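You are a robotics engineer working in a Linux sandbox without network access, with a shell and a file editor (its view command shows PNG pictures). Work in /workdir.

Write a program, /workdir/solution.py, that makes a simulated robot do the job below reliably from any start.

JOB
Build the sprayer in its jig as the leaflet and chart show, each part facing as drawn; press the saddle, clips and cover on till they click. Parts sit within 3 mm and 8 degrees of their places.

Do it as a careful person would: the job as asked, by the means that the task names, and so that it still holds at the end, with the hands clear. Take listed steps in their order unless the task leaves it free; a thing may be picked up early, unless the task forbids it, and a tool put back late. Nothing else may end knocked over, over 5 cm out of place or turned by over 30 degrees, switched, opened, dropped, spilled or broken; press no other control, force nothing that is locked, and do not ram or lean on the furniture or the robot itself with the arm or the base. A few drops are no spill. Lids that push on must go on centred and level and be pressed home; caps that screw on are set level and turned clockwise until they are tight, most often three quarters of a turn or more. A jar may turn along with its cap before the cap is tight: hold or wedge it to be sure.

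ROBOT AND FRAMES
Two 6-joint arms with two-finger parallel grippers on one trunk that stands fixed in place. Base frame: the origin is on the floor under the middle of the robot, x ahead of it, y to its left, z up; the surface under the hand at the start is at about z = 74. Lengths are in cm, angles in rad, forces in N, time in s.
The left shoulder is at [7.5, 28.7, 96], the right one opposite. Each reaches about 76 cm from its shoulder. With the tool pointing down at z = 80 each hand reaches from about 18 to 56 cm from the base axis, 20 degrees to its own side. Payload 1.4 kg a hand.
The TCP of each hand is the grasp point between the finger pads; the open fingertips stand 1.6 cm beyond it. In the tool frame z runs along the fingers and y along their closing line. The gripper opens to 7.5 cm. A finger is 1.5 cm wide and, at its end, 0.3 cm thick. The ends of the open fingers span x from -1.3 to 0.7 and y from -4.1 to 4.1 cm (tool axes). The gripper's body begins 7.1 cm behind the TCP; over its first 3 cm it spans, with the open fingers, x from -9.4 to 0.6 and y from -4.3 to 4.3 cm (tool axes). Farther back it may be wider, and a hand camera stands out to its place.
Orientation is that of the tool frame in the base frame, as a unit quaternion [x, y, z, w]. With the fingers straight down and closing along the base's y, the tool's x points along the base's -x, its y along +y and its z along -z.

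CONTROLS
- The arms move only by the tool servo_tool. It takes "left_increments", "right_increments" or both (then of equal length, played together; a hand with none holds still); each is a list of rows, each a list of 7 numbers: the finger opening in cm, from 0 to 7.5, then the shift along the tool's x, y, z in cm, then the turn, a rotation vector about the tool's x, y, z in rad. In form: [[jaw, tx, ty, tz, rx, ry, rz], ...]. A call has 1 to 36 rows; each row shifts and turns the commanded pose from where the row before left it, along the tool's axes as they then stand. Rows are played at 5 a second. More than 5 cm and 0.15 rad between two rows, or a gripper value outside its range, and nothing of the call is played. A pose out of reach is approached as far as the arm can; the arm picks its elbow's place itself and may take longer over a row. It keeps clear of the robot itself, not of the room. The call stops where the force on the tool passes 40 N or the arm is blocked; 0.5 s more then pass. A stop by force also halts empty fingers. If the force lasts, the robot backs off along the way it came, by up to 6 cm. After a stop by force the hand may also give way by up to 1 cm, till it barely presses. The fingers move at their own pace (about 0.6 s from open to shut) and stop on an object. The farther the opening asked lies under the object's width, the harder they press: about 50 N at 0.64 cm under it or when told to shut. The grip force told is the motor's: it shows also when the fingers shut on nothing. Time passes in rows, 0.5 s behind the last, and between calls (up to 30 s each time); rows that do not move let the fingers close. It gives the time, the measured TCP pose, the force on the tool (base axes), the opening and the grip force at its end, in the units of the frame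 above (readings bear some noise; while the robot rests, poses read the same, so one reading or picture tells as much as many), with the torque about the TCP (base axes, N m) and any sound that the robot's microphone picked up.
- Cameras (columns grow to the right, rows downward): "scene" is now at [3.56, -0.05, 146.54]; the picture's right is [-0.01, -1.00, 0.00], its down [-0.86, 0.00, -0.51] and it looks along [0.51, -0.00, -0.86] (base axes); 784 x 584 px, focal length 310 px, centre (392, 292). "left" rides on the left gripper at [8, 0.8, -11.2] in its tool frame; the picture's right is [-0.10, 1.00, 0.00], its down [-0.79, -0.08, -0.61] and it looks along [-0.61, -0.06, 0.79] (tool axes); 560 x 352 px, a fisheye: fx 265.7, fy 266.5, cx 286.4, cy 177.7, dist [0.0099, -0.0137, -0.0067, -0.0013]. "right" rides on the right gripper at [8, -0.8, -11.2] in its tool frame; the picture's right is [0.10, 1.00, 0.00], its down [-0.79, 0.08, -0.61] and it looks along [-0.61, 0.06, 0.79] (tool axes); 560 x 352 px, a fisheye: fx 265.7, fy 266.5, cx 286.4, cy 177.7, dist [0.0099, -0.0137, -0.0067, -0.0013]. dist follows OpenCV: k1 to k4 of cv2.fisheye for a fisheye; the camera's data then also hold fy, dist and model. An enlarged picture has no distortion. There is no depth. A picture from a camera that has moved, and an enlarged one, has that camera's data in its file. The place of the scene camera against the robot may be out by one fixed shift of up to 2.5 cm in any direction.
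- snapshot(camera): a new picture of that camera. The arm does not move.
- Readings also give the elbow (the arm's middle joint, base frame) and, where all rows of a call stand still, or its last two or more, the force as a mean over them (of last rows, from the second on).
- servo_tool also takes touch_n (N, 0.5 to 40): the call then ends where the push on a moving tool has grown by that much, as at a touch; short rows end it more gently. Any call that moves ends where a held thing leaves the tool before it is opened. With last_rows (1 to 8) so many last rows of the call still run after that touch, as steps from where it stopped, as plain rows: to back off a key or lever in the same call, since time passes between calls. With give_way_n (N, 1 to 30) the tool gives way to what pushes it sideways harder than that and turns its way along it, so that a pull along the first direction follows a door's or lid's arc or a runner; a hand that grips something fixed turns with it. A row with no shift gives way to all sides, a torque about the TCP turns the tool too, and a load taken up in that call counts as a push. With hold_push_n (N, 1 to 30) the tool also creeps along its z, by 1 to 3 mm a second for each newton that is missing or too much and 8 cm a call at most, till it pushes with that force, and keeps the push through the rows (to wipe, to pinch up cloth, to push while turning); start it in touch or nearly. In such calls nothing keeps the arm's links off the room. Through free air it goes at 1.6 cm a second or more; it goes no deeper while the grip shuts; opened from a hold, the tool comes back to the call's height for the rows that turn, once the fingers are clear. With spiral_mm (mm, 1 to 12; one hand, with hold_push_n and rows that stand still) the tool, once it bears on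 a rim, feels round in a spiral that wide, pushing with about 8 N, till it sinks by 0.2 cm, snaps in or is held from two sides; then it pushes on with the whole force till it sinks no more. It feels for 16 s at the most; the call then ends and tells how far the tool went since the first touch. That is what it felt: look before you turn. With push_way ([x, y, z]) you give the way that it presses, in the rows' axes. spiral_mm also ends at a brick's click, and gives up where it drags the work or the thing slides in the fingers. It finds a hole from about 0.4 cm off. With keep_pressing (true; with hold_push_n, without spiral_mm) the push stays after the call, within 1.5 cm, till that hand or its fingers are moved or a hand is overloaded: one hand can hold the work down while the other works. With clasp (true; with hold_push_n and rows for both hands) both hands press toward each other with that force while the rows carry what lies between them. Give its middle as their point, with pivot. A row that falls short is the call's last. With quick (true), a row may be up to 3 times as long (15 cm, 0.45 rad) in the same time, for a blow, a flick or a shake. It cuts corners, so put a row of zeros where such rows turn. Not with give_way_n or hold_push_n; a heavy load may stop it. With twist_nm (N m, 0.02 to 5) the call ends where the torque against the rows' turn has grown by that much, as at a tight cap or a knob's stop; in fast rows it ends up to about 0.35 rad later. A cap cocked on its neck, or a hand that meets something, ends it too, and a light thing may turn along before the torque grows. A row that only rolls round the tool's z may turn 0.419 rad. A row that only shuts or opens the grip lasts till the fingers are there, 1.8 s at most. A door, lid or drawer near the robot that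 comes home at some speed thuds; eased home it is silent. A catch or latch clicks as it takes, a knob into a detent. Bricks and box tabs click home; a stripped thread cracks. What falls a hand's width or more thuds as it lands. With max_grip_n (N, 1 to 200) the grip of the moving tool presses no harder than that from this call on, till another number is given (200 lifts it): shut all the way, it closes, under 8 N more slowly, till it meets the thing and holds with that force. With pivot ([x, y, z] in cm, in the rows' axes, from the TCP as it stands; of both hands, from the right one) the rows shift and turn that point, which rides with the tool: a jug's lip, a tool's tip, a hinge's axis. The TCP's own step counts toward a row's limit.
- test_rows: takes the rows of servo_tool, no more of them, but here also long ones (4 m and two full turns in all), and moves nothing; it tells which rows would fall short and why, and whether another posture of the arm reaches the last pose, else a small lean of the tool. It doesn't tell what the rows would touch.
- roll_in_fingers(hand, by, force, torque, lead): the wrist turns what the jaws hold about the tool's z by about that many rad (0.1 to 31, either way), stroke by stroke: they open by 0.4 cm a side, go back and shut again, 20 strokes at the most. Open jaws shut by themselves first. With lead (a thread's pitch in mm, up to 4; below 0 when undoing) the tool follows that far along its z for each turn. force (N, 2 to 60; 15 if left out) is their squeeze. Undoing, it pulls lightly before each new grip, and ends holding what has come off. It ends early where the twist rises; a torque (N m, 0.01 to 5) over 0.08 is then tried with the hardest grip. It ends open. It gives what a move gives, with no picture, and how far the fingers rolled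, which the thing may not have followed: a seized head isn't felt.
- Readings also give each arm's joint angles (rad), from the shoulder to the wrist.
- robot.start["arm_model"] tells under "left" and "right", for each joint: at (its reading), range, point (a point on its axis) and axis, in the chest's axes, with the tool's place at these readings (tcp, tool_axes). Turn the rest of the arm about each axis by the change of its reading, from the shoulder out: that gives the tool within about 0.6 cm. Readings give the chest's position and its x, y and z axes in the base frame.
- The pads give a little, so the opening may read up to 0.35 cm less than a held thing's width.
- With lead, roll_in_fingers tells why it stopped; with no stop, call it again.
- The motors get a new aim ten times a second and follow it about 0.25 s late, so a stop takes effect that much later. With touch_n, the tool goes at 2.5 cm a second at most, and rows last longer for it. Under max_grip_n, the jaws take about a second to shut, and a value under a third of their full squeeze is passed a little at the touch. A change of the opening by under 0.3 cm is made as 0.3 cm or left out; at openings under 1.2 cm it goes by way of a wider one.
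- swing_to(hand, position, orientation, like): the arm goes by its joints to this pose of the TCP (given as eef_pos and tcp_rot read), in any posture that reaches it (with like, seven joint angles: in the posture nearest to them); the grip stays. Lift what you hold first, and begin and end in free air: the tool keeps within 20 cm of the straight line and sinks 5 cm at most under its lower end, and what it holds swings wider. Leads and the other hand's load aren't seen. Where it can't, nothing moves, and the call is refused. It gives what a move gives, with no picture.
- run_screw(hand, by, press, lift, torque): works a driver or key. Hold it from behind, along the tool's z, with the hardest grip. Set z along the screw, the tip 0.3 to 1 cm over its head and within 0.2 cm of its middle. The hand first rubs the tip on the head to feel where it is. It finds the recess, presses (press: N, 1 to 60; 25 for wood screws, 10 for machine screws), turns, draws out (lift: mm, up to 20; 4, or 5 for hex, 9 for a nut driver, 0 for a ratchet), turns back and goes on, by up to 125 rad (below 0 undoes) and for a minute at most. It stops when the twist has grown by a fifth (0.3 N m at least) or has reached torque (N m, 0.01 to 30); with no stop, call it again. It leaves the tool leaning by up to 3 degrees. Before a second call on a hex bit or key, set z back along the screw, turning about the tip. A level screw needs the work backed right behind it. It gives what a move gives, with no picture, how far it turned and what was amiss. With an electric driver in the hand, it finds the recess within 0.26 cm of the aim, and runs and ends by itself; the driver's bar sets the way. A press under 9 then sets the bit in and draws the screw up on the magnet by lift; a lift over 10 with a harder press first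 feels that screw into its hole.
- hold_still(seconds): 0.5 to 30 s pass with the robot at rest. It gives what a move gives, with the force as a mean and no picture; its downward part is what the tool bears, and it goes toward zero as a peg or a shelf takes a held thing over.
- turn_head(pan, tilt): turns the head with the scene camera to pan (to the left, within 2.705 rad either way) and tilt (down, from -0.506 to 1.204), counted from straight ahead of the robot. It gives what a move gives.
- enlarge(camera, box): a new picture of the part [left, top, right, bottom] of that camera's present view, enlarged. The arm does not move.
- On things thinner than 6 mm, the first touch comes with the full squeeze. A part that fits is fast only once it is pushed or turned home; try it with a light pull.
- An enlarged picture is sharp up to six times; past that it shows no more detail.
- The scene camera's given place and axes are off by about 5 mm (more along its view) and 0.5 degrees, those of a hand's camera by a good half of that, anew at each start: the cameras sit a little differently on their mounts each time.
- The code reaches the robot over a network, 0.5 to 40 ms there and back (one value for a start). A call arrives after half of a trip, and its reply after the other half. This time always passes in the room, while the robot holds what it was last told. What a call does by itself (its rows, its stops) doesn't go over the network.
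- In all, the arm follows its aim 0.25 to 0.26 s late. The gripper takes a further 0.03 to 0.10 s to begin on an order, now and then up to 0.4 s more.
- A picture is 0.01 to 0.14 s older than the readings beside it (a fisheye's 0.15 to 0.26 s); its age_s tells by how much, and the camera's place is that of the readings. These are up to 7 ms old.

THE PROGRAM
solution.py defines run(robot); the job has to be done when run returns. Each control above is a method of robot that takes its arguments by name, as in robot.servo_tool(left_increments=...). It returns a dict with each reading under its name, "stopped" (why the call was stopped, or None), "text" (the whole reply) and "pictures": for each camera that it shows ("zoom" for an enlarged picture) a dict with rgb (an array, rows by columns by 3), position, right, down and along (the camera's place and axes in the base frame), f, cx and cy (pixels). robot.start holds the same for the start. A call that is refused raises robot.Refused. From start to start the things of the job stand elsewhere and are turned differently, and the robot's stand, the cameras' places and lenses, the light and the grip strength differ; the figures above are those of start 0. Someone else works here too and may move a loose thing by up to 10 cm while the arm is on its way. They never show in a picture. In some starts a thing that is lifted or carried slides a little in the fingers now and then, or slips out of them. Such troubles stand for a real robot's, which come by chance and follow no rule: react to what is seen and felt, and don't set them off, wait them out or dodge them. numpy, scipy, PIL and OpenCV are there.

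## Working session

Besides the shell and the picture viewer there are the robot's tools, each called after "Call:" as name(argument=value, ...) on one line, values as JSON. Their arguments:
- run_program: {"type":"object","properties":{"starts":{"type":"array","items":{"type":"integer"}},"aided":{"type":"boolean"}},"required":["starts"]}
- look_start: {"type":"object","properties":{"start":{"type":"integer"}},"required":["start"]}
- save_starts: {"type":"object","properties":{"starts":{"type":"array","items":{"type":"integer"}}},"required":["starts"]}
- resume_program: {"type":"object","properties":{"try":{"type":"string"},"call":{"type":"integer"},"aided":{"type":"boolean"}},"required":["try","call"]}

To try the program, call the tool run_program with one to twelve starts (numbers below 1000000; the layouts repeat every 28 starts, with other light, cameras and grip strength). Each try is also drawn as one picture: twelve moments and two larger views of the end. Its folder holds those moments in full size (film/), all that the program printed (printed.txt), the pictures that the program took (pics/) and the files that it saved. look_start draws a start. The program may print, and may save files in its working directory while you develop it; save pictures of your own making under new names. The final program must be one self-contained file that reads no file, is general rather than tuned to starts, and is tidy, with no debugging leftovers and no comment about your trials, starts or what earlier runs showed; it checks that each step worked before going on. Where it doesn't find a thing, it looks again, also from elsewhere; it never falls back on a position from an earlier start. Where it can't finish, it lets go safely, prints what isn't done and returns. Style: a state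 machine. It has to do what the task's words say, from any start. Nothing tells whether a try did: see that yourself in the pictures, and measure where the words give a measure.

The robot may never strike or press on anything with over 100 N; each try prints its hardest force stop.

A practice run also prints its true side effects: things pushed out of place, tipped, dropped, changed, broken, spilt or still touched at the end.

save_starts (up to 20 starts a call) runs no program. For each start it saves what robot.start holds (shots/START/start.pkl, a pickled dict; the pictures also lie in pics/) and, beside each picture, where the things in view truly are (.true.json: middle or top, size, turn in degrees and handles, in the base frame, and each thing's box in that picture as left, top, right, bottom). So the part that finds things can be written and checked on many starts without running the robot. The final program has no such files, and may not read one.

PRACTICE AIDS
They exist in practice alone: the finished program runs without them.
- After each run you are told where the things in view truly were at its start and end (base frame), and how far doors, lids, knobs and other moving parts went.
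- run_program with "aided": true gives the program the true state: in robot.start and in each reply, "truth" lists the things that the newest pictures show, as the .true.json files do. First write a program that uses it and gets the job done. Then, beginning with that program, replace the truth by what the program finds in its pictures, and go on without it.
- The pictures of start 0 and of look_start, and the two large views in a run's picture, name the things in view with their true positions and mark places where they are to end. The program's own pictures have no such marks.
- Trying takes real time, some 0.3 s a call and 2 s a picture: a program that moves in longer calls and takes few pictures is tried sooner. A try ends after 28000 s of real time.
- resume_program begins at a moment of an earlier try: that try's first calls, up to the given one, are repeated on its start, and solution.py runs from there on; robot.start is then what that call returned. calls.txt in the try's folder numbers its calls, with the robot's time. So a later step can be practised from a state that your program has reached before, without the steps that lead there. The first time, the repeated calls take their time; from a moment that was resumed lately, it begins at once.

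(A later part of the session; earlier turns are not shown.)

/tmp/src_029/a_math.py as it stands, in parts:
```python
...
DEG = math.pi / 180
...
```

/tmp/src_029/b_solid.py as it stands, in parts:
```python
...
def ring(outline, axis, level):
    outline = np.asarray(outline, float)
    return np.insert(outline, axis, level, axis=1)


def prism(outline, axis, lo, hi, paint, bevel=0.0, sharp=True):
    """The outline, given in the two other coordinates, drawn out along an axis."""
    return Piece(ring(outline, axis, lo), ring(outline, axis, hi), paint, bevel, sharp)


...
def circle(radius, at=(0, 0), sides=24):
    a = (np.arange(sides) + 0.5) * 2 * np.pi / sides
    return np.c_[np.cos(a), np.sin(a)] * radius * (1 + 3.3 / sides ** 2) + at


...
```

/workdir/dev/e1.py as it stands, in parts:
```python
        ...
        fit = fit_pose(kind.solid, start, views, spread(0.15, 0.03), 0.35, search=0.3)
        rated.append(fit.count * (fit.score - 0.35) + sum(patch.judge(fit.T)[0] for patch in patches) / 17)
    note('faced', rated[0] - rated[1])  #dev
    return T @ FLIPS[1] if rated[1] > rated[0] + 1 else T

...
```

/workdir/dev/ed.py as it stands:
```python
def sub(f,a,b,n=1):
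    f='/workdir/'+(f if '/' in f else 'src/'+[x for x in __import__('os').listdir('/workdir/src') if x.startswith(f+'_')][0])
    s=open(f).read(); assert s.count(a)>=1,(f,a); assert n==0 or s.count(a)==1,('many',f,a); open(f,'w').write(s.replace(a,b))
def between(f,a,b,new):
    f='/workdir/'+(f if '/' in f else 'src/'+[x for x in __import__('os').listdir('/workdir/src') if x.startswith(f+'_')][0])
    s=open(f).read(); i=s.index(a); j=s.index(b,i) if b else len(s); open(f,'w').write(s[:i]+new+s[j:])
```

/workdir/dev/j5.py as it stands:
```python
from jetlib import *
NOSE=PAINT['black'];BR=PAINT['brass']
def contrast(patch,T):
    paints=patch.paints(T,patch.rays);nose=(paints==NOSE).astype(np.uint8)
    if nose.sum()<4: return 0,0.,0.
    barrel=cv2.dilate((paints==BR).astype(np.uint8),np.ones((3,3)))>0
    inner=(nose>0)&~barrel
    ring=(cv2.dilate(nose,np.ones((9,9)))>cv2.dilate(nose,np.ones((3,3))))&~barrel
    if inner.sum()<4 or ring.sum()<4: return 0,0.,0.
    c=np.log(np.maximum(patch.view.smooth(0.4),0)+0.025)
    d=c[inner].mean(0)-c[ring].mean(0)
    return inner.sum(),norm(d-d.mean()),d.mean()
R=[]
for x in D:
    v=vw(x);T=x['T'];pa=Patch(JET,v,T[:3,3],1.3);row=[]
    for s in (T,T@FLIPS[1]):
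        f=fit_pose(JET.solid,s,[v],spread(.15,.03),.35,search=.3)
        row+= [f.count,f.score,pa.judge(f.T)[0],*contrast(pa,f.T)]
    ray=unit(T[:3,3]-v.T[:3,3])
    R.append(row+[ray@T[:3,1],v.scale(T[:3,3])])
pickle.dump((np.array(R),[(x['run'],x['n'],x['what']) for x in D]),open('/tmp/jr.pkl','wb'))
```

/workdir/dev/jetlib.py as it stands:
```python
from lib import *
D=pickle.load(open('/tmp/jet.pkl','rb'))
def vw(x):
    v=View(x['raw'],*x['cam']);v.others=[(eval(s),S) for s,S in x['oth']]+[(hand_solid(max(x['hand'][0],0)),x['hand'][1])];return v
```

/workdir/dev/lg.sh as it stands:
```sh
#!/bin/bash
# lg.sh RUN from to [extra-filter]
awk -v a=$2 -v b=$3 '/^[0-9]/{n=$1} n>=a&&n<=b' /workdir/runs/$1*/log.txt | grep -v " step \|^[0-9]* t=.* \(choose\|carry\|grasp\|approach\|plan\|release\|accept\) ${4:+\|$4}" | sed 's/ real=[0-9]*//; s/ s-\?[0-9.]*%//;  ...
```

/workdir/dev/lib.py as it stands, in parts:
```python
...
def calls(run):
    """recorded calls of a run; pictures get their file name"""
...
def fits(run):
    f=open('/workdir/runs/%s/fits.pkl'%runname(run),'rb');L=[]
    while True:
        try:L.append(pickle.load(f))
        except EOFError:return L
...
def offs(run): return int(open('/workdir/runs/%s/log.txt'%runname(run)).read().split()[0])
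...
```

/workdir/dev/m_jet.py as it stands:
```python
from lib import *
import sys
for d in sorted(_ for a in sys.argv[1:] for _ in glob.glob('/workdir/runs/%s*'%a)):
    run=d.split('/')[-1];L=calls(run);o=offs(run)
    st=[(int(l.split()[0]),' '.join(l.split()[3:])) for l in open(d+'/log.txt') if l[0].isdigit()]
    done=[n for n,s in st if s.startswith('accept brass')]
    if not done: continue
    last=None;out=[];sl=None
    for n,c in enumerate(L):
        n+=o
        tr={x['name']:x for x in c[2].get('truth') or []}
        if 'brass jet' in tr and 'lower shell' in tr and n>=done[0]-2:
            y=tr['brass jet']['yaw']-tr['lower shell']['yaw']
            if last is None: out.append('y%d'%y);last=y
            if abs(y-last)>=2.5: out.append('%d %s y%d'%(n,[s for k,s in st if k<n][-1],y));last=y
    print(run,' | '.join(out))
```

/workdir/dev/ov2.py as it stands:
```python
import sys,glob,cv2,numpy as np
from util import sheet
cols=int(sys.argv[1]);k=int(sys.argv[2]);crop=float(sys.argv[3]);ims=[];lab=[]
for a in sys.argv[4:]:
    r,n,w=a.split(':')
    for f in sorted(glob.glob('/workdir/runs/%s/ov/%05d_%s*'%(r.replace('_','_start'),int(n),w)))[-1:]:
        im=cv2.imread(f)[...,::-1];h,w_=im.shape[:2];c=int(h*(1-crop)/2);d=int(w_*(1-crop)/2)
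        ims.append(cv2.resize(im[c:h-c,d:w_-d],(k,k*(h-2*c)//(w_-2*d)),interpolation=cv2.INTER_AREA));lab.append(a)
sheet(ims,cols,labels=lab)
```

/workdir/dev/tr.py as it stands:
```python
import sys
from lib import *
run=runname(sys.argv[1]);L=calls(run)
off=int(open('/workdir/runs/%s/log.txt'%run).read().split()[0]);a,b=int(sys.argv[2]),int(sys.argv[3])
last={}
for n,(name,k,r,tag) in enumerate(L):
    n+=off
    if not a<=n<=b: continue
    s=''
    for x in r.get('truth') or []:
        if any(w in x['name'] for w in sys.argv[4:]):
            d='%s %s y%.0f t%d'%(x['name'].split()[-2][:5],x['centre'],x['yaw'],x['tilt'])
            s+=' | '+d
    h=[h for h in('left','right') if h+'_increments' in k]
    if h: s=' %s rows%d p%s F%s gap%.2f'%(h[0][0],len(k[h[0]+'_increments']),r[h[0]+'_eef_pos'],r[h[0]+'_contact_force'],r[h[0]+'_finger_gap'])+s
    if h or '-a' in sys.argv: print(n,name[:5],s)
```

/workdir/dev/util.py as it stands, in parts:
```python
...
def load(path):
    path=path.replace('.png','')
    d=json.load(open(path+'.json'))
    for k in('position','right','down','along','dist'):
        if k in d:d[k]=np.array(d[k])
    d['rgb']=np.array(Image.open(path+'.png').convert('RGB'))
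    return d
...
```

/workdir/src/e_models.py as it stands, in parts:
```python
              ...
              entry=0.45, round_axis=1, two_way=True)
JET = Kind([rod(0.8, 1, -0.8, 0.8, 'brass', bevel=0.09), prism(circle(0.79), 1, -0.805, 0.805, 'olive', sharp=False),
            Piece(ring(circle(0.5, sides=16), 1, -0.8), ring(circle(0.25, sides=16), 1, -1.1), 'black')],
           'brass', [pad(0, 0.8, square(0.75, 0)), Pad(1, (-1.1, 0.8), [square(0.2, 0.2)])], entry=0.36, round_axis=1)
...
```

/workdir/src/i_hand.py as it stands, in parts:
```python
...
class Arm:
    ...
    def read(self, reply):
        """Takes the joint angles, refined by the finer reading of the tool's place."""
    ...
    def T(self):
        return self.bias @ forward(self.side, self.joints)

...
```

```bash
cd /workdir/dev; python3 - <<'EOF'
from ed import *
sub('e',"'brass', bevel=0.09), prism(circle(0.79)","'brass', bevel=0.11), prism(circle(0.79)")
sub('e',"ring(circle(0.5, sides=16), 1, -0.8), ring(circle(0.25, sides=16), 1, -1.1)","ring(circle(0.42, sides=16), 1, -0.8), ring(circle(0.2, sides=16), 1, -1.1)")
EOF
head -6 lib.py | cut -c1-200; python3 j5.py; cat > /tmp/j6.py <<'EOF'
import pickle,numpy as np
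np.set_printoptions(precision=2,suppress=True,linewidth=170)
R,N=pickle.load(open('/tmp/jr.pkl','rb'))
e=R[:,0]*(R[:,1]-.35)-R[:,6]*(R[:,7]-.35);c=(R[:,2]-R[:,8])/17
def llr(a,ch,br): return np.sqrt(a)*(np.minimum(np.hypot(ch/.1,np.minimum(br,0)/.25),2.6)-1.6)
n=llr(*R[:,3:6].T)-llr(*R[:,9:12].T)
ok=np.array([x[2]!='held' for x in N])
for name,s in(('e',e),('c',c),('n',n),('e+n',e+n),('e+.5n',e+.5*n),('e+n+.3c',e+n+.3*c)): print(name,np.sort(s[ok])[:12])
for k in [k for k in np.argsort(e+n) if ok[k]][:8]: print(N[k][0][:3],N[k][0][9:],N[k][1:], 'e %.1f c %.1f n %.1f'%(e[k],c[k],n[k]),R[k,[1,7]],R[k,3:6],R[k,9:12],'%.2f'%R[k,12])
EOF
python3 /tmp/j6.py
```

```text
import glob as _g
for _f in sorted(_g.glob('/workdir/src/[a-z]_*.py')):
    exec(compile(open(_f).read(),_f,'exec'))
from util import load,save,sheet,runpics
import json,pickle,time
np.set_printoptions(precision=3,suppress=True,linewidth=170)
e [-0.34 -0.17  0.14  0.2   0.31  1.14  1.31  1.47  1.47  1.75  1.77  2.02]
c [-16.64 -15.36 -14.89 -14.24 -12.06 -11.39 -11.2   -5.6   -5.6   -4.49  -4.34  -3.15]
n [-14.08 -14.03 -13.34 -13.29 -12.65 -11.69 -10.49 -10.21 -10.15  -9.87  -9.39  -8.93]
e+n [-11.32 -10.44  -9.69  -9.61  -9.15  -7.95  -6.36  -6.26  -5.68  -5.12  -3.77  -3.3 ]
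e+.5n [-4.28 -3.79 -3.02 -2.84 -2.82 -2.6  -1.67 -1.26 -1.01 -0.66 -0.4   0.23]
e+n+.3c [-5.11 -3.18 -2.36 -2.25 -2.12 -1.43  0.27  1.09  1.96  2.32  2.48  3.32]
032 68 (398, 'placed0') e 2.8 c 29.9 n -14.1 [0.74 0.57] [0. 0. 0.] [214.     0.25  -0.12] -0.53
027 6 (409, 'placed0') e 2.9 c 27.7 n -13.3 [0.8  0.64] [0. 0. 0.] [216.     0.25  -0.11] -0.47
027 6 (365, 'sight') e 3.7 c 15.3 n -13.3 [0.19 0.2 ] [0. 0. 0.] [178.     0.46  -0.2 ] -0.27
029 17 (90, 'sight') e 4.4 c 21.4 n -14.0 [0.61 0.51] [0. 0. 0.] [214.     0.25  -0.18] -0.50
029 42 (324, 'placed0') e 3.5 c 23.0 n -12.7 [0.81 0.61] [0. 0. 0.] [196.     0.25  -0.1 ] -0.43
025 2 (374, 'placed0') e 2.3 c 21.7 n -10.2 [0.88 0.7 ] [0. 0. 0.] [192.     0.23  -0.05] -0.41
029 19 (327, 'placed0') e 3.0 c 27.7 n -9.4 [0.61 0.47] [0. 0. 0.] [211.     0.22   0.01] -0.49
032 58 (353, 'placed0') e 4.2 c 24.5 n -10.5 [0.86 0.64] [0. 0. 0.] [201.     0.23  -0.09] -0.44
```

```bash
cd /workdir/dev; cat >> /tmp/j6.py <<'EOF'
for k in(.1,.2,.3,.4,.5): print(k,np.sort((e+k*c)[ok])[:8])
for k in [k for k in np.argsort(e+.3*c) if ok[k]][:5]: print(N[k], 'e %.1f c %.1f'%(e[k],c[k]),R[k,[1,7]],'%.2f'%R[k,12])
EOF
python3 /tmp/j6.py | tail -10
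```

```text
0.1 [0.49 0.79 1.28 1.46 1.5  1.56 1.71 1.8 ]
0.2 [-1.05  1.61  1.93  2.04  2.27  2.68  2.74  2.91]
0.3 [-2.59  0.9   1.5   1.76  1.82  1.91  2.84  3.07]
0.4 [-4.12 -0.24  0.07  0.15  0.42  1.91  2.11  3.41]
0.5 [-5.66 -1.51 -1.38 -1.35 -1.06  0.9   2.06  3.42]
('032_start45', 344, 'sight') e 2.0 c -15.4 [0.38 0.36] -0.37
('032_start45', 342, 'sight') e 4.3 c -11.4 [0.42 0.37] -0.37
('032_start45', 374, 'sight') e 5.8 c -14.2 [0.53 0.44] -0.27
('029_start34', 372, 'placed0') e 1.3 c 1.5 [0.5  0.46] 0.02
('032_start45', 356, 'sight') e 6.8 c -16.6 [0.46 0.39] -0.28
```

```bash
cd /workdir/dev; python3 - <<'EOF'
from ed import *
sub('f',"for patch in patches) / 17)","for patch in patches) / 140)")
sub('f',"rated[1] > rated[0] + 1 else T","rated[1] > rated[0] + 0.4 else T")
import pickle,numpy as np
R,N=pickle.load(open('/tmp/jr.pkl','rb'));print([(N[k],R[k,1].round(2)) for k in np.argsort(R[:,1])[:8]])
EOF
python3 m_jet.py 032 | cut -c1-250; awk '/^[0-9]+ t=.*plan motor saddle/{c++} /accept near cell clip/{p=1} p' ../runs/032_start58/log.txt | grep -vE "REPLY|step|base|faced" | cut -c1-140 | head -150
```

```text
[(('027_start12', 477, 'sight'), np.float64(0.0)), (('027_start6', 365, 'sight'), np.float64(0.19)), (('027_start13', 73, 'sight'), np.float64(0.22)), (('032_start45', 330, 'sight'), np.float64(0.35)), (('027_start4', 360, 'sight'), np.float64(0.36)), (('032_start68', 352, 'held'), np.float64(0.36)), (('032_start45', 344, 'sight'), np.float64(0.38)), (('027_start7', 71, 'sight'), np.float64(0.4))]
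032_start37 y-2
032_start38 y-1
032_start39 y0
032_start41 y0
032_start56 y0
032_start58 y0 | 687 insert control board y3 | 934 insert motor saddle y7 | 964 approach motor saddle y10
032_start59 y1
032_start60 y2
032_start68 y4 | 759 align far cell clip y1
851 t=1208 real=1580 accept near cell clip
    FINAL near cell clip [0.18 0.06 -0.02] yaw 180 tilt 0
851 t=1208 real=1580 choose near cell clip
851 t=1208 real=1580 plan motor saddle
    R w3.6 c15.2 [38.12 -7.61 76.12] t0 az-52 r0 sl9.9 -> [43.00 -32.00 76.92] t0 az-90 r0 sl15.7 table
851 t=1208 real=1581 approach motor saddle
    854 sight 0.62 [-0.04 0.08 0.15] [0.10 -0.00 0.20]  s0.3%
    856 sight 0.44 [-0.004 0.007 0.038] [0.20 -0.00 -0.20]  s-0.6%
    reach [-0.022 -0.038 0.001] [1.60 0.50 0.10] open 1.80
858 t=1224 real=1594 grasp motor saddle
    gap 3.52 3.62 F [0.60 0.90 -0.20]
    861 held 0.76 [-0.06 0.02 -0.16] [-0.30 -0.30 0.20] n243 s-0.1%
861 t=1228 real=1599 carry motor saddle
862 t=1234 real=1603 put_down motor saddle
    863 held 0.77 [0.003 0.002 -0.002] [0.10 -0.10 -0.00] n240 s-0.1%
    down [0.080 -0.059 0.072 -0.001 -0.011 0.001] [-1.20 0.30 1.70]
865 t=1238 real=1608 release motor saddle
    released 4.42 [-0.008 0.023 0.010]
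    TRUTH motor saddle [-19.40 -40.84 -3.16] yaw -1 tilt 90
869 t=1243 real=1612 relocate motor saddle
    870 sight 0.83 [-0.07 0.11 0.13] [-0.30 -0.50 0.20]  s0.4%
870 t=1243 real=1614 choose motor saddle
870 t=1243 real=1614 plan motor saddle
    R w3.6 c10.9 [42.86 -32.67 77.02] t37 az90 r0 sl11.1 -> [47.45 -6.00 76.76] t53 az0 r0 sl19.8 table
870 t=1243 real=1614 approach motor saddle
    872 sight 0.60 [-0.035 0.044 0.062] [0.20 0.20 -0.10]  s-0.7%
    874 sight 0.54 [0.066 0.005 0.027] [-0.20 0.60 -0.10]  s-0.5%
    reach [0.050 0.031 0.010] [0.20 -0.60 -0.10] open 1.80
877 t=1252 real=1623 grasp motor saddle
    gap 3.55 3.62 F [1.40 -0.70 1.10]
    880 held 0.78 [-0.00 0.02 -0.20] [0.30 0.00 0.10] n212 s-0.1%
880 t=1256 real=1628 carry motor saddle
881 t=1262 real=1633 put_down motor saddle
    882 held 0.56 [-0.008 -0.001 0.014] [-0.10 0.00 -0.10] n180 s0.0%
    down [-0.14 -0.07 -0.15 -0.01 0.00 0.01] [-0.90 -1.10 3.10]
884 t=1266 real=1638 release motor saddle
    released 4.45 [-0.030 -0.031 -0.033]
    TRUTH motor saddle [-13.40 -14.74 -2.56] yaw 269 tilt 0
888 t=1271 real=1641 relocate motor saddle
    889 sight 0.66 [-0.19 -0.03 0.06] [-0.70 0.60 -1.20]  s-0.1%
889 t=1271 real=1643 choose motor saddle
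889 t=1271 real=1643 plan motor saddle
    L w1.2 c4.2 [48.92 -3.40 77.82] t30 az-92 r0 sl3.6 -> [59.84 9.25 80.20] t30 az0 r0 sl3.0 seat
889 t=1271 real=1643 approach motor saddle
    892 sight 0.75 [0.19 0.05 -0.14] [-0.70 -0.20 1.20]  s0.2%
    894 sight 0.70 [-0.05 -0.18 0.09] [0.10 -0.00 0.00]  s-0.4%
    reach [-0.011 -0.032 -0.016] [0.20 0.30 0.40] open 1.80
899 t=1288 real=1657 grasp motor saddle
    gap 1.15 1.20 F [-0.90 0.80 0.10]
    902 held 0.81 [-0.18 0.04 -0.13] [-0.30 -0.20 -1.00] n73 s-0.1%
902 t=1292 real=1662 carry motor saddle
903 t=1297 real=1668 align motor saddle
    904 held 0.63 [0.009 -0.037 -0.004] [0.30 0.10 0.90] n71 s0.2%
    align [0.12 0.04 -1.32] [-0.22 0.07 1.12]
    910 held 0.71 [-0.002 0.016 0.006] [-0.00 0.00 -0.40] n72 s0.2%
    align [0.08 0.04 0.47] [1.25 -0.63 -0.60]
915 t=1308 real=1686 insert motor saddle
    SLID 0.70 0.92
    918 held 0.92 [0.53 -0.01 0.97] [0.00 35.80 0.10] n53 s0.7%
    inserted rise 0.25 [0.94 0.06 1.37]
    931 held 0.00 [0.000 -0.000 -0.000] [0.000 0.000 0.000] n0 s0.0%
    inserted rise 0.25 [0.23 0.05 0.48]
    942 held 0.00 [-0.000 0.000 0.000] [0.000 0.000 0.000] n0 s0.0%
    inserted rise 0.25 [-0.25 -0.02 0.30]
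942 t=1339 real=1730 release motor saddle
    released 1.57 [0.011 0.025 0.000]
    TRUTH motor saddle [-1.18 -0.02 0.44] yaw 0 tilt 40
946 t=1346 real=1737 check motor saddle
    951 placed0 0.36 [-0.25 -0.04 0.38] [-1.70 47.20 0.20] n222 s-0.4%
    CHECK motor saddle 0.46 47.19
    954 placed0 0.39 [-0.29 -0.06 0.41] [-1.60 45.20 -1.00] n397 s0.1%
    CHECK motor saddle 0.51 45.19
954 t=1362 real=1760 mend motor saddle
954 t=1362 real=1760 plan motor saddle
    L w1.2 c4.2 [58.55 9.23 79.28] t66 az0 r0 sl15.8 -> [59.45 9.25 76.59] t111 az1 r1 sl10.3 aside
954 t=1362 real=1762 approach motor saddle
    reach [0.09 -0.02 0.27] [1.10 0.20 1.90] open 0.60
967 t=1382 real=1784 grasp motor saddle
    gap 1.15 1.20 F [0.60 -0.10 1.40]
    970 held 0.55 [-0.17 0.02 -0.09] [-0.20 -0.50 0.20] n49 s0.0%
970 t=1386 real=1791 lay_aside motor saddle
    L w1.2 c35.7 [58.70 9.38 84.01] t81 az-0 r1 sl18.4 -> [37.91 7.12 77.28] t41 az60 r0 sl8.0 table
971 t=1388 real=1793 carry motor saddle
972 t=1395 real=1799 put_down motor saddle
    SLID 0.52 0.66
    973 held 0.66 [0.48 -0.00 -0.76] [-0.10 -19.50 0.90] n107 s0.0%
    down [0.12 -0.16 -0.38 -0.01 -0.01 0.00] [-0.20 -0.80 2.60]
976 t=1399 real=1803 release motor saddle
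    released 1.95 [0.053 -0.022 -0.060]
    TRUTH motor saddle [-25.64 -3.19 -3.56] yaw 239 tilt 180
980 t=1404 real=1807 relocate motor saddle
    981 sight 0.20 [-1.21 -2.13 -1.49] [-116.40 64.80 1.50]  s0.2%
981 t=1404 real=1808 choose motor saddle
981 t=1404 real=1808 plan motor saddle
    L w1.2 c4.1 [38.42 8.49 76.41] t30 az-119 r0 sl14.4 -> [59.84 9.25 80.20] t30 az0 r0 sl3.0 seat
981 t=1404 real=1809 approach motor saddle
    983 sight 0.48 [-0.74 -1.07 0.42] [-0.80 0.20 -0.70]  s-0.1%
983 t=1409 real=1812 plan motor saddle
    L w1.2 c4.2 [37.71 7.43 76.80] t31 az-120 r0 sl14.6 -> [59.84 9.25 80.20] t30 az0 r0 sl3.0 seat
983 t=1409 real=1813 approach motor saddle
    985 sight 0.51 [0.054 -0.035 0.033] [0.30 0.80 -0.20]  s-0.0%
    988 sight 0.39 [-0.017 -0.039 0.008] [0.40 0.90 -0.60]  s0.0%
    reach [-0.054 -0.037 0.029] [1.90 -1.30 -1.20] open 1.80
998 t=1423 real=1825 grasp motor saddle
    gap 1.10 1.20 F [-1.20 -0.20 0.40]
    1001 held 0.61 [-0.011 0.022 0.006] [-0.40 0.40 0.40] n79 s0.1%
1001 t=1428 real=1830 carry motor saddle
1002 t=1433 real=1835 align motor saddle
    1003 held 0.64 [0.013 -0.001 -0.011] [-0.00 0.10 -0.00] n78 s0.2%
    align [0.32 0.06 -1.06] [0.13 -0.12 0.95]
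    1010 held 0.64 [-0.020 -0.006 0.013] [0.00 -0.10 0.00] n80 s0.2%
    align [-0.37 0.18 -1.03] [0.57 1.75 -0.67]
    1016 held 0.64 [-0.002 -0.002 -0.003] [0.10 -0.10 -0.10] n78 s0.2%
    align [-0.54 0.24 -1.03] [0.46 1.54 -0.12]
    1022 held 0.66 [-0.006 -0.001 -0.006] [0.00 -0.10 -0.10] n78 s0.3%
    align [-0.71 0.27 -1.03] [0.75 1.57 -0.11]
1027 t=1467 real=1900 insert motor saddle
    1032 held 0.66 [-0.022 -0.001 0.001] [0.00 -0.50 -0.10] n78 s0.3%
    inserted rise 0.25 [0.79 -0.26 1.70]
    1044 held 0.61 [-0.016 0.002 -0.006] [0.00 -0.40 -0.10] n77 s0.3%
    inserted rise 0.25 [0.95 -0.30 1.70]
    1056 held 0.61 [-0.031 -0.001 0.067] [-0.00 0.70 0.10] n76 s0.2%
    inserted rise 0.25 [1.03 -0.33 1.68]
    1068 held 0.61 [-0.024 0.003 -0.012] [0.00 -0.60 -0.10] n77 s0.3%
    inserted rise 0.25 [0.94 -0.31 1.62]
    STOPPED Stopped('stopped in row 5 (left hand): the force on the tool passed its limit at 40 N (the readings are from after the stop); th
1074 t=1541 real=2002 recover motor saddle
1076 t=1544 real=2007 carry motor saddle
1077 t=1546 real=2009 align motor saddle
    1078 held 0.18 [0.074 -0.012 -0.077] [0.20 0.60 -0.10] n80 s0.0%
    align [0.68 0.09 -0.48] [0.14 -0.71 -0.23]
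    1085 held 0.19 [0.062 -0.007 -0.067] [0.20 0.50 -0.00] n80 s0.0%
    align [-0.11 -0.24 0.16] [-0.66 0.09 -0.14]
    1091 held 0.20 [0.073 -0.007 -0.076] [0.20 0.60 -0.00] n80 s0.0%
    align [-0.08 0.14 0.10] [0.43 -0.17 -0.00]
    1093 held 0.22 [0.08 -0.02 -0.09] [0.30 0.60 0.10] n78 s0.1%
    align [0.01 -0.03 0.27] [0.15 -0.50 -0.07]
1093 t=1558 real=2029 insert motor saddle
    1097 held 0.21 [0.10 -0.01 -0.10] [0.20 0.80 0.00] n80 s0.1%
    inserted rise 0.25 [0.01 0.01 0.49]
      push [0.04 0.03 0.24] [0.40 -0.20 2.10]
    1109 held 0.20 [0.063 -0.003 -0.063] [0.20 0.60 -0.10] n76 s0.0%
    inserted rise 0.25 [0.28 -0.04 0.50]
    1123 held 0.24 [0.018 -0.032 -0.040] [0.40 0.00 0.10] n77 s0.0%
    inserted rise 0.25 [-0.22 -0.13 0.38]
1123 t=1594 real=2071 release motor saddle
    released 2.05 [-0.02 0.01 -0.10]
    TRUTH motor saddle [-3.62 0.10 -1.26] yaw 0 tilt 0
1127 t=1600 real=2075 check motor saddle
    1132 placed0 0.12 [-0.47 0.06 -0.57] [-6.40 -23.10 2.80] n187 s-0.2%
```

```bash
cd /workdir/dev; ./lg.sh 032_start58 903 946 | cut -c1-140 | head -50; python3 tr.py 032_start58 908 920 saddle shell 2>&1 | cut -c1-220; python3 ov2.py 4 320 0.8 032_58:902:held 032_58:910:held 032_58:918:held 032_58:931:held 032_58:981:sight 032_58:985:sight 032_58:988:sight 032_58:1003:held
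```

```text
903 t=1297 align motor saddle
 904 held .63 [.009 -.037 -.004] [.3 .1 .9] n71
 905 base .79 [.11 -.04 -.1] [0 .4 .1] n700
 align [.12 .04 -1.32] [-.22 .07 1.12]
 910 held .71 [-.002 .016 .006] [0 .0 -.4] n72
 910 base .83 [.03 .04 .24] [.2 -.1 .0] n251
 align [.08 .04 .47] [1.25 -.63 -.6]
915 t=1308 insert motor saddle
 SLID .7 .92
 918 held .92 [.53 -.01 .97] [.0 35.8 .1] n53
 918 base .88 [-.02 .01 -.15] [.1 -.1 -.2] n236
 inserted rise .25 [.94 .06 1.37]
 931 held .0 [.000 0 -.000] [.000 .000 .000] n0
 931 base .0 [0 0 .000] [.000 .000 .000] n0
 931 base .0 [.000 0 -.000] [.000 .000 .000] n0
 inserted rise .25 [.23 .05 .48]
 942 held .0 [0 .000 .000] [.000 .000 .000] n0
 942 base .0 [0 0 .000] [.000 .000 .000] n0
 942 base .0 [.000 0 -.000] [.000 .000 .000] n0
 inserted rise .25 [-.25 -.02 .3]
 released 1.57 [.011 .025 .000]
 TRUTH motor saddle [-1.18 -.02 .44] yaw 0 tilt 40
946 t=1346 check motor saddle
 948 base .66 [-.12 -.13 .2] [.1 -.2 .6] n242
 951 base .62 [-.14 .05 -.14] [.3 .4 .8] n753
 951 placed0 .36 [-.25 -.04 .38] [-1.7 47.2 .2] n222
 CHECK motor saddle .46 47.19
 954 base .67 [-.02 .32 -.07] [.3 .3 .7] n860
 954 placed0 .39 [-.29 -.06 .41] [-1.6 45.2 -1.0] n397
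 CHECK motor saddle .51 45.19
908 servo  l rows2 p[59.61, 8.77, 80.48] F[6.4, -2.5, -0.1] gap1.15 | lower [55.8, 1.9, 77.3] y-90 t0 | motor [61.9, 8.6, 79.1] y-88 t1
909 servo  l rows2 p[59.37, 8.66, 80.34] F[-3.9, 2.6, -0.2] gap1.15 | lower [55.7, 1.9, 77.3] y-90 t0 | motor [61.8, 8.6, 79.0] y-88 t1
911 servo  l rows5 p[59.59, 8.54, 81.2] F[3.2, -1.5, -0.4] gap1.15 | lower [55.7, 1.9, 77.3] y-90 t0 | motor [62.0, 8.5, 79.8] y-88 t1
912 servo  l rows2 p[59.54, 8.88, 80.98] F[2.0, -1.1, 0.4] gap1.15 | lower [55.7, 1.9, 77.3] y-90 t0 | motor [61.8, 8.6, 79.6] y-89 t1
913 servo  l rows2 p[59.4, 9.01, 80.95] F[0.5, -0.4, 0.3] gap1.15 | lower [55.7, 1.9, 77.3] y-90 t0 | motor [61.7, 8.8, 79.6] y-88 t1
914 servo  l rows2 p[59.87, 8.87, 81.36] F[6.9, -3.2, -0.9] gap1.15 | lower [55.7, 1.9, 77.3] y-90 t0 | motor [62.2, 8.6, 80.0] y-88 t1
915 servo  l rows2 p[59.48, 8.84, 81.04] F[-1.1, 0.4, -0.3] gap1.15 | lower [55.7, 1.9, 77.3] y-90 t0 | motor [61.8, 8.7, 79.7] y-88 t1
916 servo  l rows5 p[59.36, 8.88, 80.52] F[0.7, 0.0, -0.5] gap1.15 | lower [55.7, 1.9, 77.3] y-90 t0 | motor [61.7, 8.7, 79.2] y-88 t1
917 servo  l rows2 p[59.42, 8.86, 80.33] F[0.2, 0.4, 0.3] gap1.15 | lower [55.7, 1.9, 77.3] y-90 t0 | motor [61.8, 8.7, 79.0] y-89 t1
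919 servo  l rows1 p[59.42, 8.86, 80.32] F[1.3, -0.2, 0.4] gap1.15 | lower [55.7, 1.9, 77.3] y-90 t0 | motor [61.8, 8.7, 79.0] y-89 t1
920 servo  l rows5 p[59.43, 8.86, 80.75] F[-1.9, 0.4, -0.7] gap1.15 | lower [55.7, 1.9, 77.3] y-90 t0 | motor [61.8, 8.7, 79.4] y-89 t2
```

View /tmp/a.png

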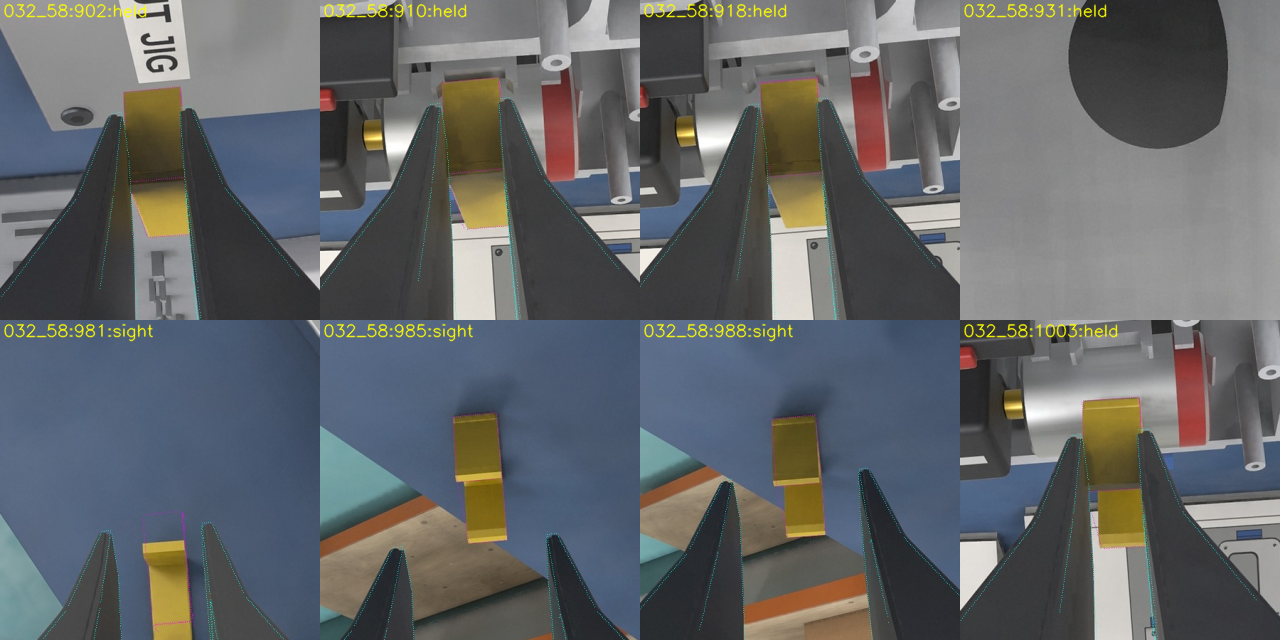

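```bash
cd /workdir/dev; cat > m_slid2.py <<'EOF'
from lib import *
import lib,re
for d in sorted(_ for a in sys.argv[1:] for _ in glob.glob('/workdir/runs/%s*'%a)):
    run=d.split('/')[-1];lines=open(d+'/log.txt').read().split('\n');L=None;st='';prev=0;pushed=0
    for i,l in enumerate(lines):
        if re.match(r'\d+ t=',l): st=' '.join(l.split()[3:]);pushed=0
        pushed+=l.startswith('      push')
        m=re.match(r'    (\d+) held ([\d.]+)',l)
        if m and 'SLID' in lines[i-1]:
            L=L or calls(run);n=int(m[1]);name=' '.join(st.split()[1:]);tr=[x for x in L[n-offs(run)][2].get('truth') or [] if x['name'] in name]
            print(run[:3],run[9:],st[:24],'prev',prev,lines[i-1].strip(),l.split(None,3)[3][:52],'push',pushed,'true tilt',[x['tilt'] for x in tr])
        if m: prev=m[2]
EOF
sed -i '1s/^/import sys\n/' m_slid2.py; python3 m_slid2.py 029 032; cat m_arch2.py | head -30 | cut -c1-200
```

```text
029 15 align charging board prev 0.39 SLID 0.29 0.59 [-0.39 0.03 -0.23] [-0.40 -0.10 -0.50] n41 s0.0% push 0 true tilt [0]
029 15 grasp motor saddle prev 0.82 SLID 0.10 0.72 [0.92 -0.03 0.72] [0.70 0.40 -2.10] n247 s0.2% push 0 true tilt [90]
029 18 grasp far cell clip prev 0.65 SLID 0.24 0.91 [0.87 0.00 0.22] [0.80 0.20 -0.20] n198 s0.4% push 0 true tilt [90, 90]
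029 19 insert charging board prev 0.62 SLID 0.23 0.51 [-0.49 0.06 -0.25] [-0.70 -0.10 -0.30] n18 s0.1% push 0 true tilt [0]
032 38 align far cell clip prev 0.46 SLID 0.38 0.54 [-0.001 -0.003 -0.065] [0.10 -2.80 0.10] n139 s0.5% push 0 true tilt [90, 3]
032 38 align near cell clip prev 0.77 SLID 0.37 0.53 [-0.10 0.00 0.06] [0.30 -4.40 0.10] n131 s-0.5% push 0 true tilt [2, 0]
032 38 align near cell clip prev 0.53 SLID 0.46 0.64 [0.027 0.002 0.027] [0.00 3.70 -0.00] n95 s0.7% push 0 true tilt [2, 0]
032 39 align near cell clip prev 0.45 SLID 0.40 0.59 [0.09 -0.01 -0.08] [0.30 3.70 0.10] n175 s0.6% push 0 true tilt [0, 0]
032 39 align motor saddle prev 0.53 SLID 0.63 0.88 [0.51 -0.00 0.59] [-0.10 26.70 0.30] n69 s0.5% push 0 true tilt [0]
032 41 align near cell clip prev 0.45 SLID 0.38 0.62 [0.13 -0.00 0.03] [-0.00 13.80 0.10] n78 s0.4% push 0 true tilt [0, 0]
032 41 align near cell clip prev 0.62 SLID 0.38 0.63 [-0.10 0.01 0.06] [-0.00 -7.50 0.20] n95 s0.3% push 0 true tilt [14, 0]
032 56 put_down far cell clip prev 0.52 SLID 0.36 0.61 [0.035 0.016 -0.051] [0.60 0.60 -1.90] n187 s0.2% push 0 true tilt [90, 91]
032 56 insert near cell clip prev 0.64 SLID 0.33 0.52 [0.12 -0.01 -0.15] [-0.10 1.10 0.10] n56 s-0.0% push 0 true tilt [1, 0]
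032 58 insert near cell clip prev 0.76 SLID 0.55 0.80 [0.000 -0.001 0.013] [0.10 0.10 0.10] n50 s0.3% push 0 true tilt [4, 0]
032 58 insert motor saddle prev 0.71 SLID 0.70 0.92 [0.53 -0.01 0.97] [0.00 35.80 0.10] n53 s0.7% push 0 true tilt [1]
032 58 put_down motor saddle prev 0.55 SLID 0.52 0.66 [0.48 -0.00 -0.76] [-0.10 -19.50 0.90] n107 s0.0% push 0 true tilt [68]
032 59 align near cell clip prev 0.37 SLID 0.36 0.60 [0.09 -0.01 -0.00] [0.00 7.80 -0.20] n88 s0.6% push 0 true tilt [0, 1]
032 59 insert motor saddle prev 0.79 SLID 0.77 0.94 [-0.08 -0.03 0.35] [0.20 7.30 0.20] n151 s0.5% push 7 true tilt [1]
032 60 align far cell clip prev 0.81 SLID 0.49 0.64 [0.14 0.01 -0.13] [-0.30 5.90 0.20] n134 s-0.4% push 0 true tilt [1, 93]
032 60 grasp near cell clip prev 0.47 SLID 0.55 0.73 [0.13 -0.01 0.10] [-1.40 5.50 2.20] n182 s0.6% push 0 true tilt [0, 89]
032 60 align near cell clip prev 0.56 SLID 0.58 0.76 [-0.036 -0.008 0.047] [0.00 -0.90 -0.10] n99 s0.6% push 0 true tilt [0, 6]
032 68 grasp far cell clip prev 0.58 SLID 0.26 0.57 [-0.53 -0.02 0.15] [0.10 39.50 0.00] n140 s1.3% push 0 true tilt [0, 90]
032 68 grasp far cell clip prev 0.79 SLID 0.49 0.66 [0.06 -0.03 -0.71] [-2.30 0.30 1.60] n163 s0.1% push 0 true tilt [6, 90]
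032 68 insert near cell clip prev 0.78 SLID 0.63 0.76 [0.078 0.008 -0.087] [0.00 1.50 -0.10] n67 s0.0% push 0 true tilt [0, 2]
from m_arch import *
import re
def collect(runs,name,most=16):
    obs=[]
    for run in runs:
        F=[f for f in fits(run) if name in f[2] and f[1] in('sight','held') and f[4] is not None]
        F=F[:9] 
        for f in F:
            v,_=view_of(run,f[0],f[1]);obs.append([v,f[4],spread(.15,.05),f[4]])
    return obs
obs=collect(['024_start0','024_start1'],'saddle')
b=mk(0,'yellow');par=dict(o=1.8,ot=1.64,ol=1.64,h=1.,t=.25,w=.595,i=1.39,cw=.12,ch=.2)
par=bundle(b,par,[k for k in par if k!='ot'],obs,reaches=(.15,.1,.08,.05,.04))
obs=collect(['024_start0','024_start1'],'clip')
b=mk(1,'teal');par=dict(o=1.35,ot=1.185,ol=1.185,h=.83,t=.25,w=.595,i=.935,cw=.12,ch=.2)
par=bundle(b,par,[k for k in par if k!='ot'],obs,reaches=(.15,.1,.08,.05,.04))
```

```bash
cd /workdir/dev; cat > m_slid3.py <<'EOF'
import sys
from lib import *
import lib,re
for d in sorted(_ for a in sys.argv[1:] for _ in glob.glob('/workdir/runs/%s*'%a)):
    run=d.split('/')[-1];lines=open(d+'/log.txt').read().split('\n');L=calls(run);F={f[0]:f for f in fits(run) if f[1]=='held'};st='';prev=0;pushed=0;out=[]
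    for i,l in enumerate(lines):
        if re.match(r'\d+ t=',l): st=' '.join(l.split()[3:]);pushed=0
        pushed+=l.startswith('      push')
        m=re.match(r'    (\d+) held ([\d.]+)',l)
        if m and st.startswith('insert') and ('clip' in st or 'saddle' in st):
            n=int(m[1]);name=' '.join(st.split()[1:]);T=F[n][4];tr=[x for x in L[n-offs(run)][2].get('truth') or [] if x['name'] in name]
            if tr:
                x=min(tr,key=lambda x:abs(x['centre'][0]-T[0,3]-1)+abs(x['centre'][1]-T[1,3]))
                out.append('%s %s>%s p%d t%d/%.0f'%(name.split()[0][0],prev[1:],m[2][1:],pushed,x['tilt'],math.acos(T[2,2])/DEG))
        if m: prev=m[2]
        if l.startswith('    TRUTH') and st.startswith('release') and out and ('clip' in st or 'saddle' in st) and out[-1][-1]!='|': out[-1]+=' =%s |'%l.split()[-1]
    print(run[:3],run[9:],'  '.join(out))
EOF
python3 m_slid3.py 029 032
```

```text
029 0 f .58>.61 p1 t15/2 =3 |  n .38>.34 p2 t13/1 =21 |  n .65>.65 p2 t1/0 =0 |  m .82>.79 p2 t11/1  m .79>.75 p4 t12/1  m .75>.75 p5 t13/0  m .75>.74 p7 t13/1  m .74>.74 p8 t14/1  m .74>.72 p10 t14/1  m .72>.67 p12 t21/0 =0 |  m .88>.87 p2 t1/1 =0 |
029 15 f .60>.52 p1 t23/1 =22 |  f .43>.44 p2 t15/0  f .44>.43 p4 t15/1  f .43>.40 p6 t15/1  f .40>.45 p8 t16/0  f .45>.42 p10 t17/0  f .42>.42 p11 t16/0  f .42>.35 p13 t21/0 =21 |  f .58>.43 p0 t0/1 =0 |  n .60>.42 p0 t0/1 =0 |  m .78>.73 p1 t0/0 =0 |
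029 17 
029 18 f .69>.65 p1 t1/1 =0 |  n .50>.45 p2 t27/5 =26 |  n .64>.60 p2 t1/0  n .60>.58 p2 t1/0  n .58>.68 p4 t1/0  n .68>.63 p6 t1/1  n .63>.63 p8 t1/1  n .63>.61 p10 t1/1  n .61>.65 p10 t1/0 =0 |  n .57>.42 p2 t3/1  n .42>.36 p3 t3/1  n .36>.36 p4 t3/1 =0 |  m .77>.71 p2 t1/0 =0 |
029 19 f .67>.64 p1 t23/1 =23 |  f .71>.68 p0 t0/0 =0 |  n .54>.42 p2 t8/3 =22 |  n .80>.72 p1 t0/0  n .72>.70 p2 t0/1  n .70>.75 p4 t0/0  n .75>.80 p6 t0/0  n .80>.72 p8 t0/0  n .72>.70 p9 t0/1  n .70>.65 p10 t0/0 =0 |  n .76>.46 p2 t10/1  n .46>.41 p3 t8/0  n .41>.54 p4 t9/0  n .54>.52 p5 t9/0  n .52>.43 p6 t10/1  n .43>.37 p8 t11/0  n .37>.45 p9 t9/2 =0 |  n .61>.56 p2 t1/0 =0 |  m .34>.32 p0 t7/0 =20 |
029 32 f .66>.43 p0 t1/0 =0 |  n .56>.57 p2 t14/4 =21 |  n .66>.56 p0 t1/0 =0 |  m .86>.78 p2 t1/0 =0 |
029 34 f .35>.24 p1 t1/1 =0 |  n .42>.31 p0 t1/1 =0 |  m .57>.40 p2 t13/0 =0 |
029 40 
029 42 f .44>.39 p2 t22/2 =22 |  f .77>.66 p2 t0/1 =0 |  n .51>.23 p1 t0/3 =0 |  m .72>.70 p2 t1/0  m .70>.65 p4 t0/0  m .65>.67 p6 t3/1  m .67>.73 p8 t0/0  m .73>.71 p10 t1/0  m .71>.68 p12 t4/1  m .68>.68 p14 t3/0 =0 |  m .60>.59 p1 t1/0 =0 |
032 37 f .34>.24 p0 t2/0 =0 |  n .34>.21 p0 t5/2 =0 |  m .98>.88 p0 t1/0 =0 |
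032 38 f .54>.38 p0 t0/3  f .38>.37 p0 t3/0 =20 |  f .74>.68 p2 t1/1  f .68>.67 p2 t1/0 =0 |  n .64>.51 p0 t2/0 =19 |  m .69>.73 p1 t2/0  m .73>.69 p3 t2/1  m .69>.73 p5 t2/0  m .73>.72 p7 t2/1  m .72>.67 p9 t4/1  m .67>.68 p11 t5/1  m .68>.70 p13 t4/1 =0 |  m .79>.80 p0 t1/1 =0 |
032 39 f .48>.49 p0 t7/2 =0 |  n .59>.73 p0 t5/0 =0 |  m .00>.00 p0 t12/0 =0 |
032 41 f .40>.39 p0 t4/0 =20 |  f .71>.66 p0 t1/0 =0 |  n .63>.72 p0 t7/0 =19 |  m .70>.63 p0 t4/0 =0 |
032 45 
032 56 f .66>.51 p0 t2/0 =0 |  n .64>.52 p0 t1/1 =0 |  m .66>.73 p0 t0/0 =0 |
032 58 f .79>.55 p0 t0/0 =0 |  n .76>.80 p0 t4/0 =0 |  m .71>.92 p0 t1/36  m .92>.00 p0 t35/0  m .00>.00 p0 t35/0 =40 |  m .66>.66 p0 t178/3  m .66>.61 p0 t178/3  m .61>.61 p0 t177/2  m .61>.61 p0 t175/4  m .22>.21 p0 t114/1  m .21>.20 p1 t113/1  m .20>.24 p1 t113/0 =0 |
032 59 f .51>.49 p0 t2/0 =0 |  n .56>.49 p0 t1/1 =0 |  m .77>.75 p1 t1/1  m .75>.76 p3 t1/1  m .76>.79 p5 t1/0  m .79>.94 p7 t1/7 =0 |
032 60 f .46>.47 p0 t6/0 =0 |  n .76>.85 p0 t5/2 =18 |  m .68>.61 p0 t1/1 =0 |
032 68 f .62>.61 p0 t1/1 =0 |  n .78>.76 p0 t2/1 =0 |  m .74>.67 p0 t2/1 =0 |
```

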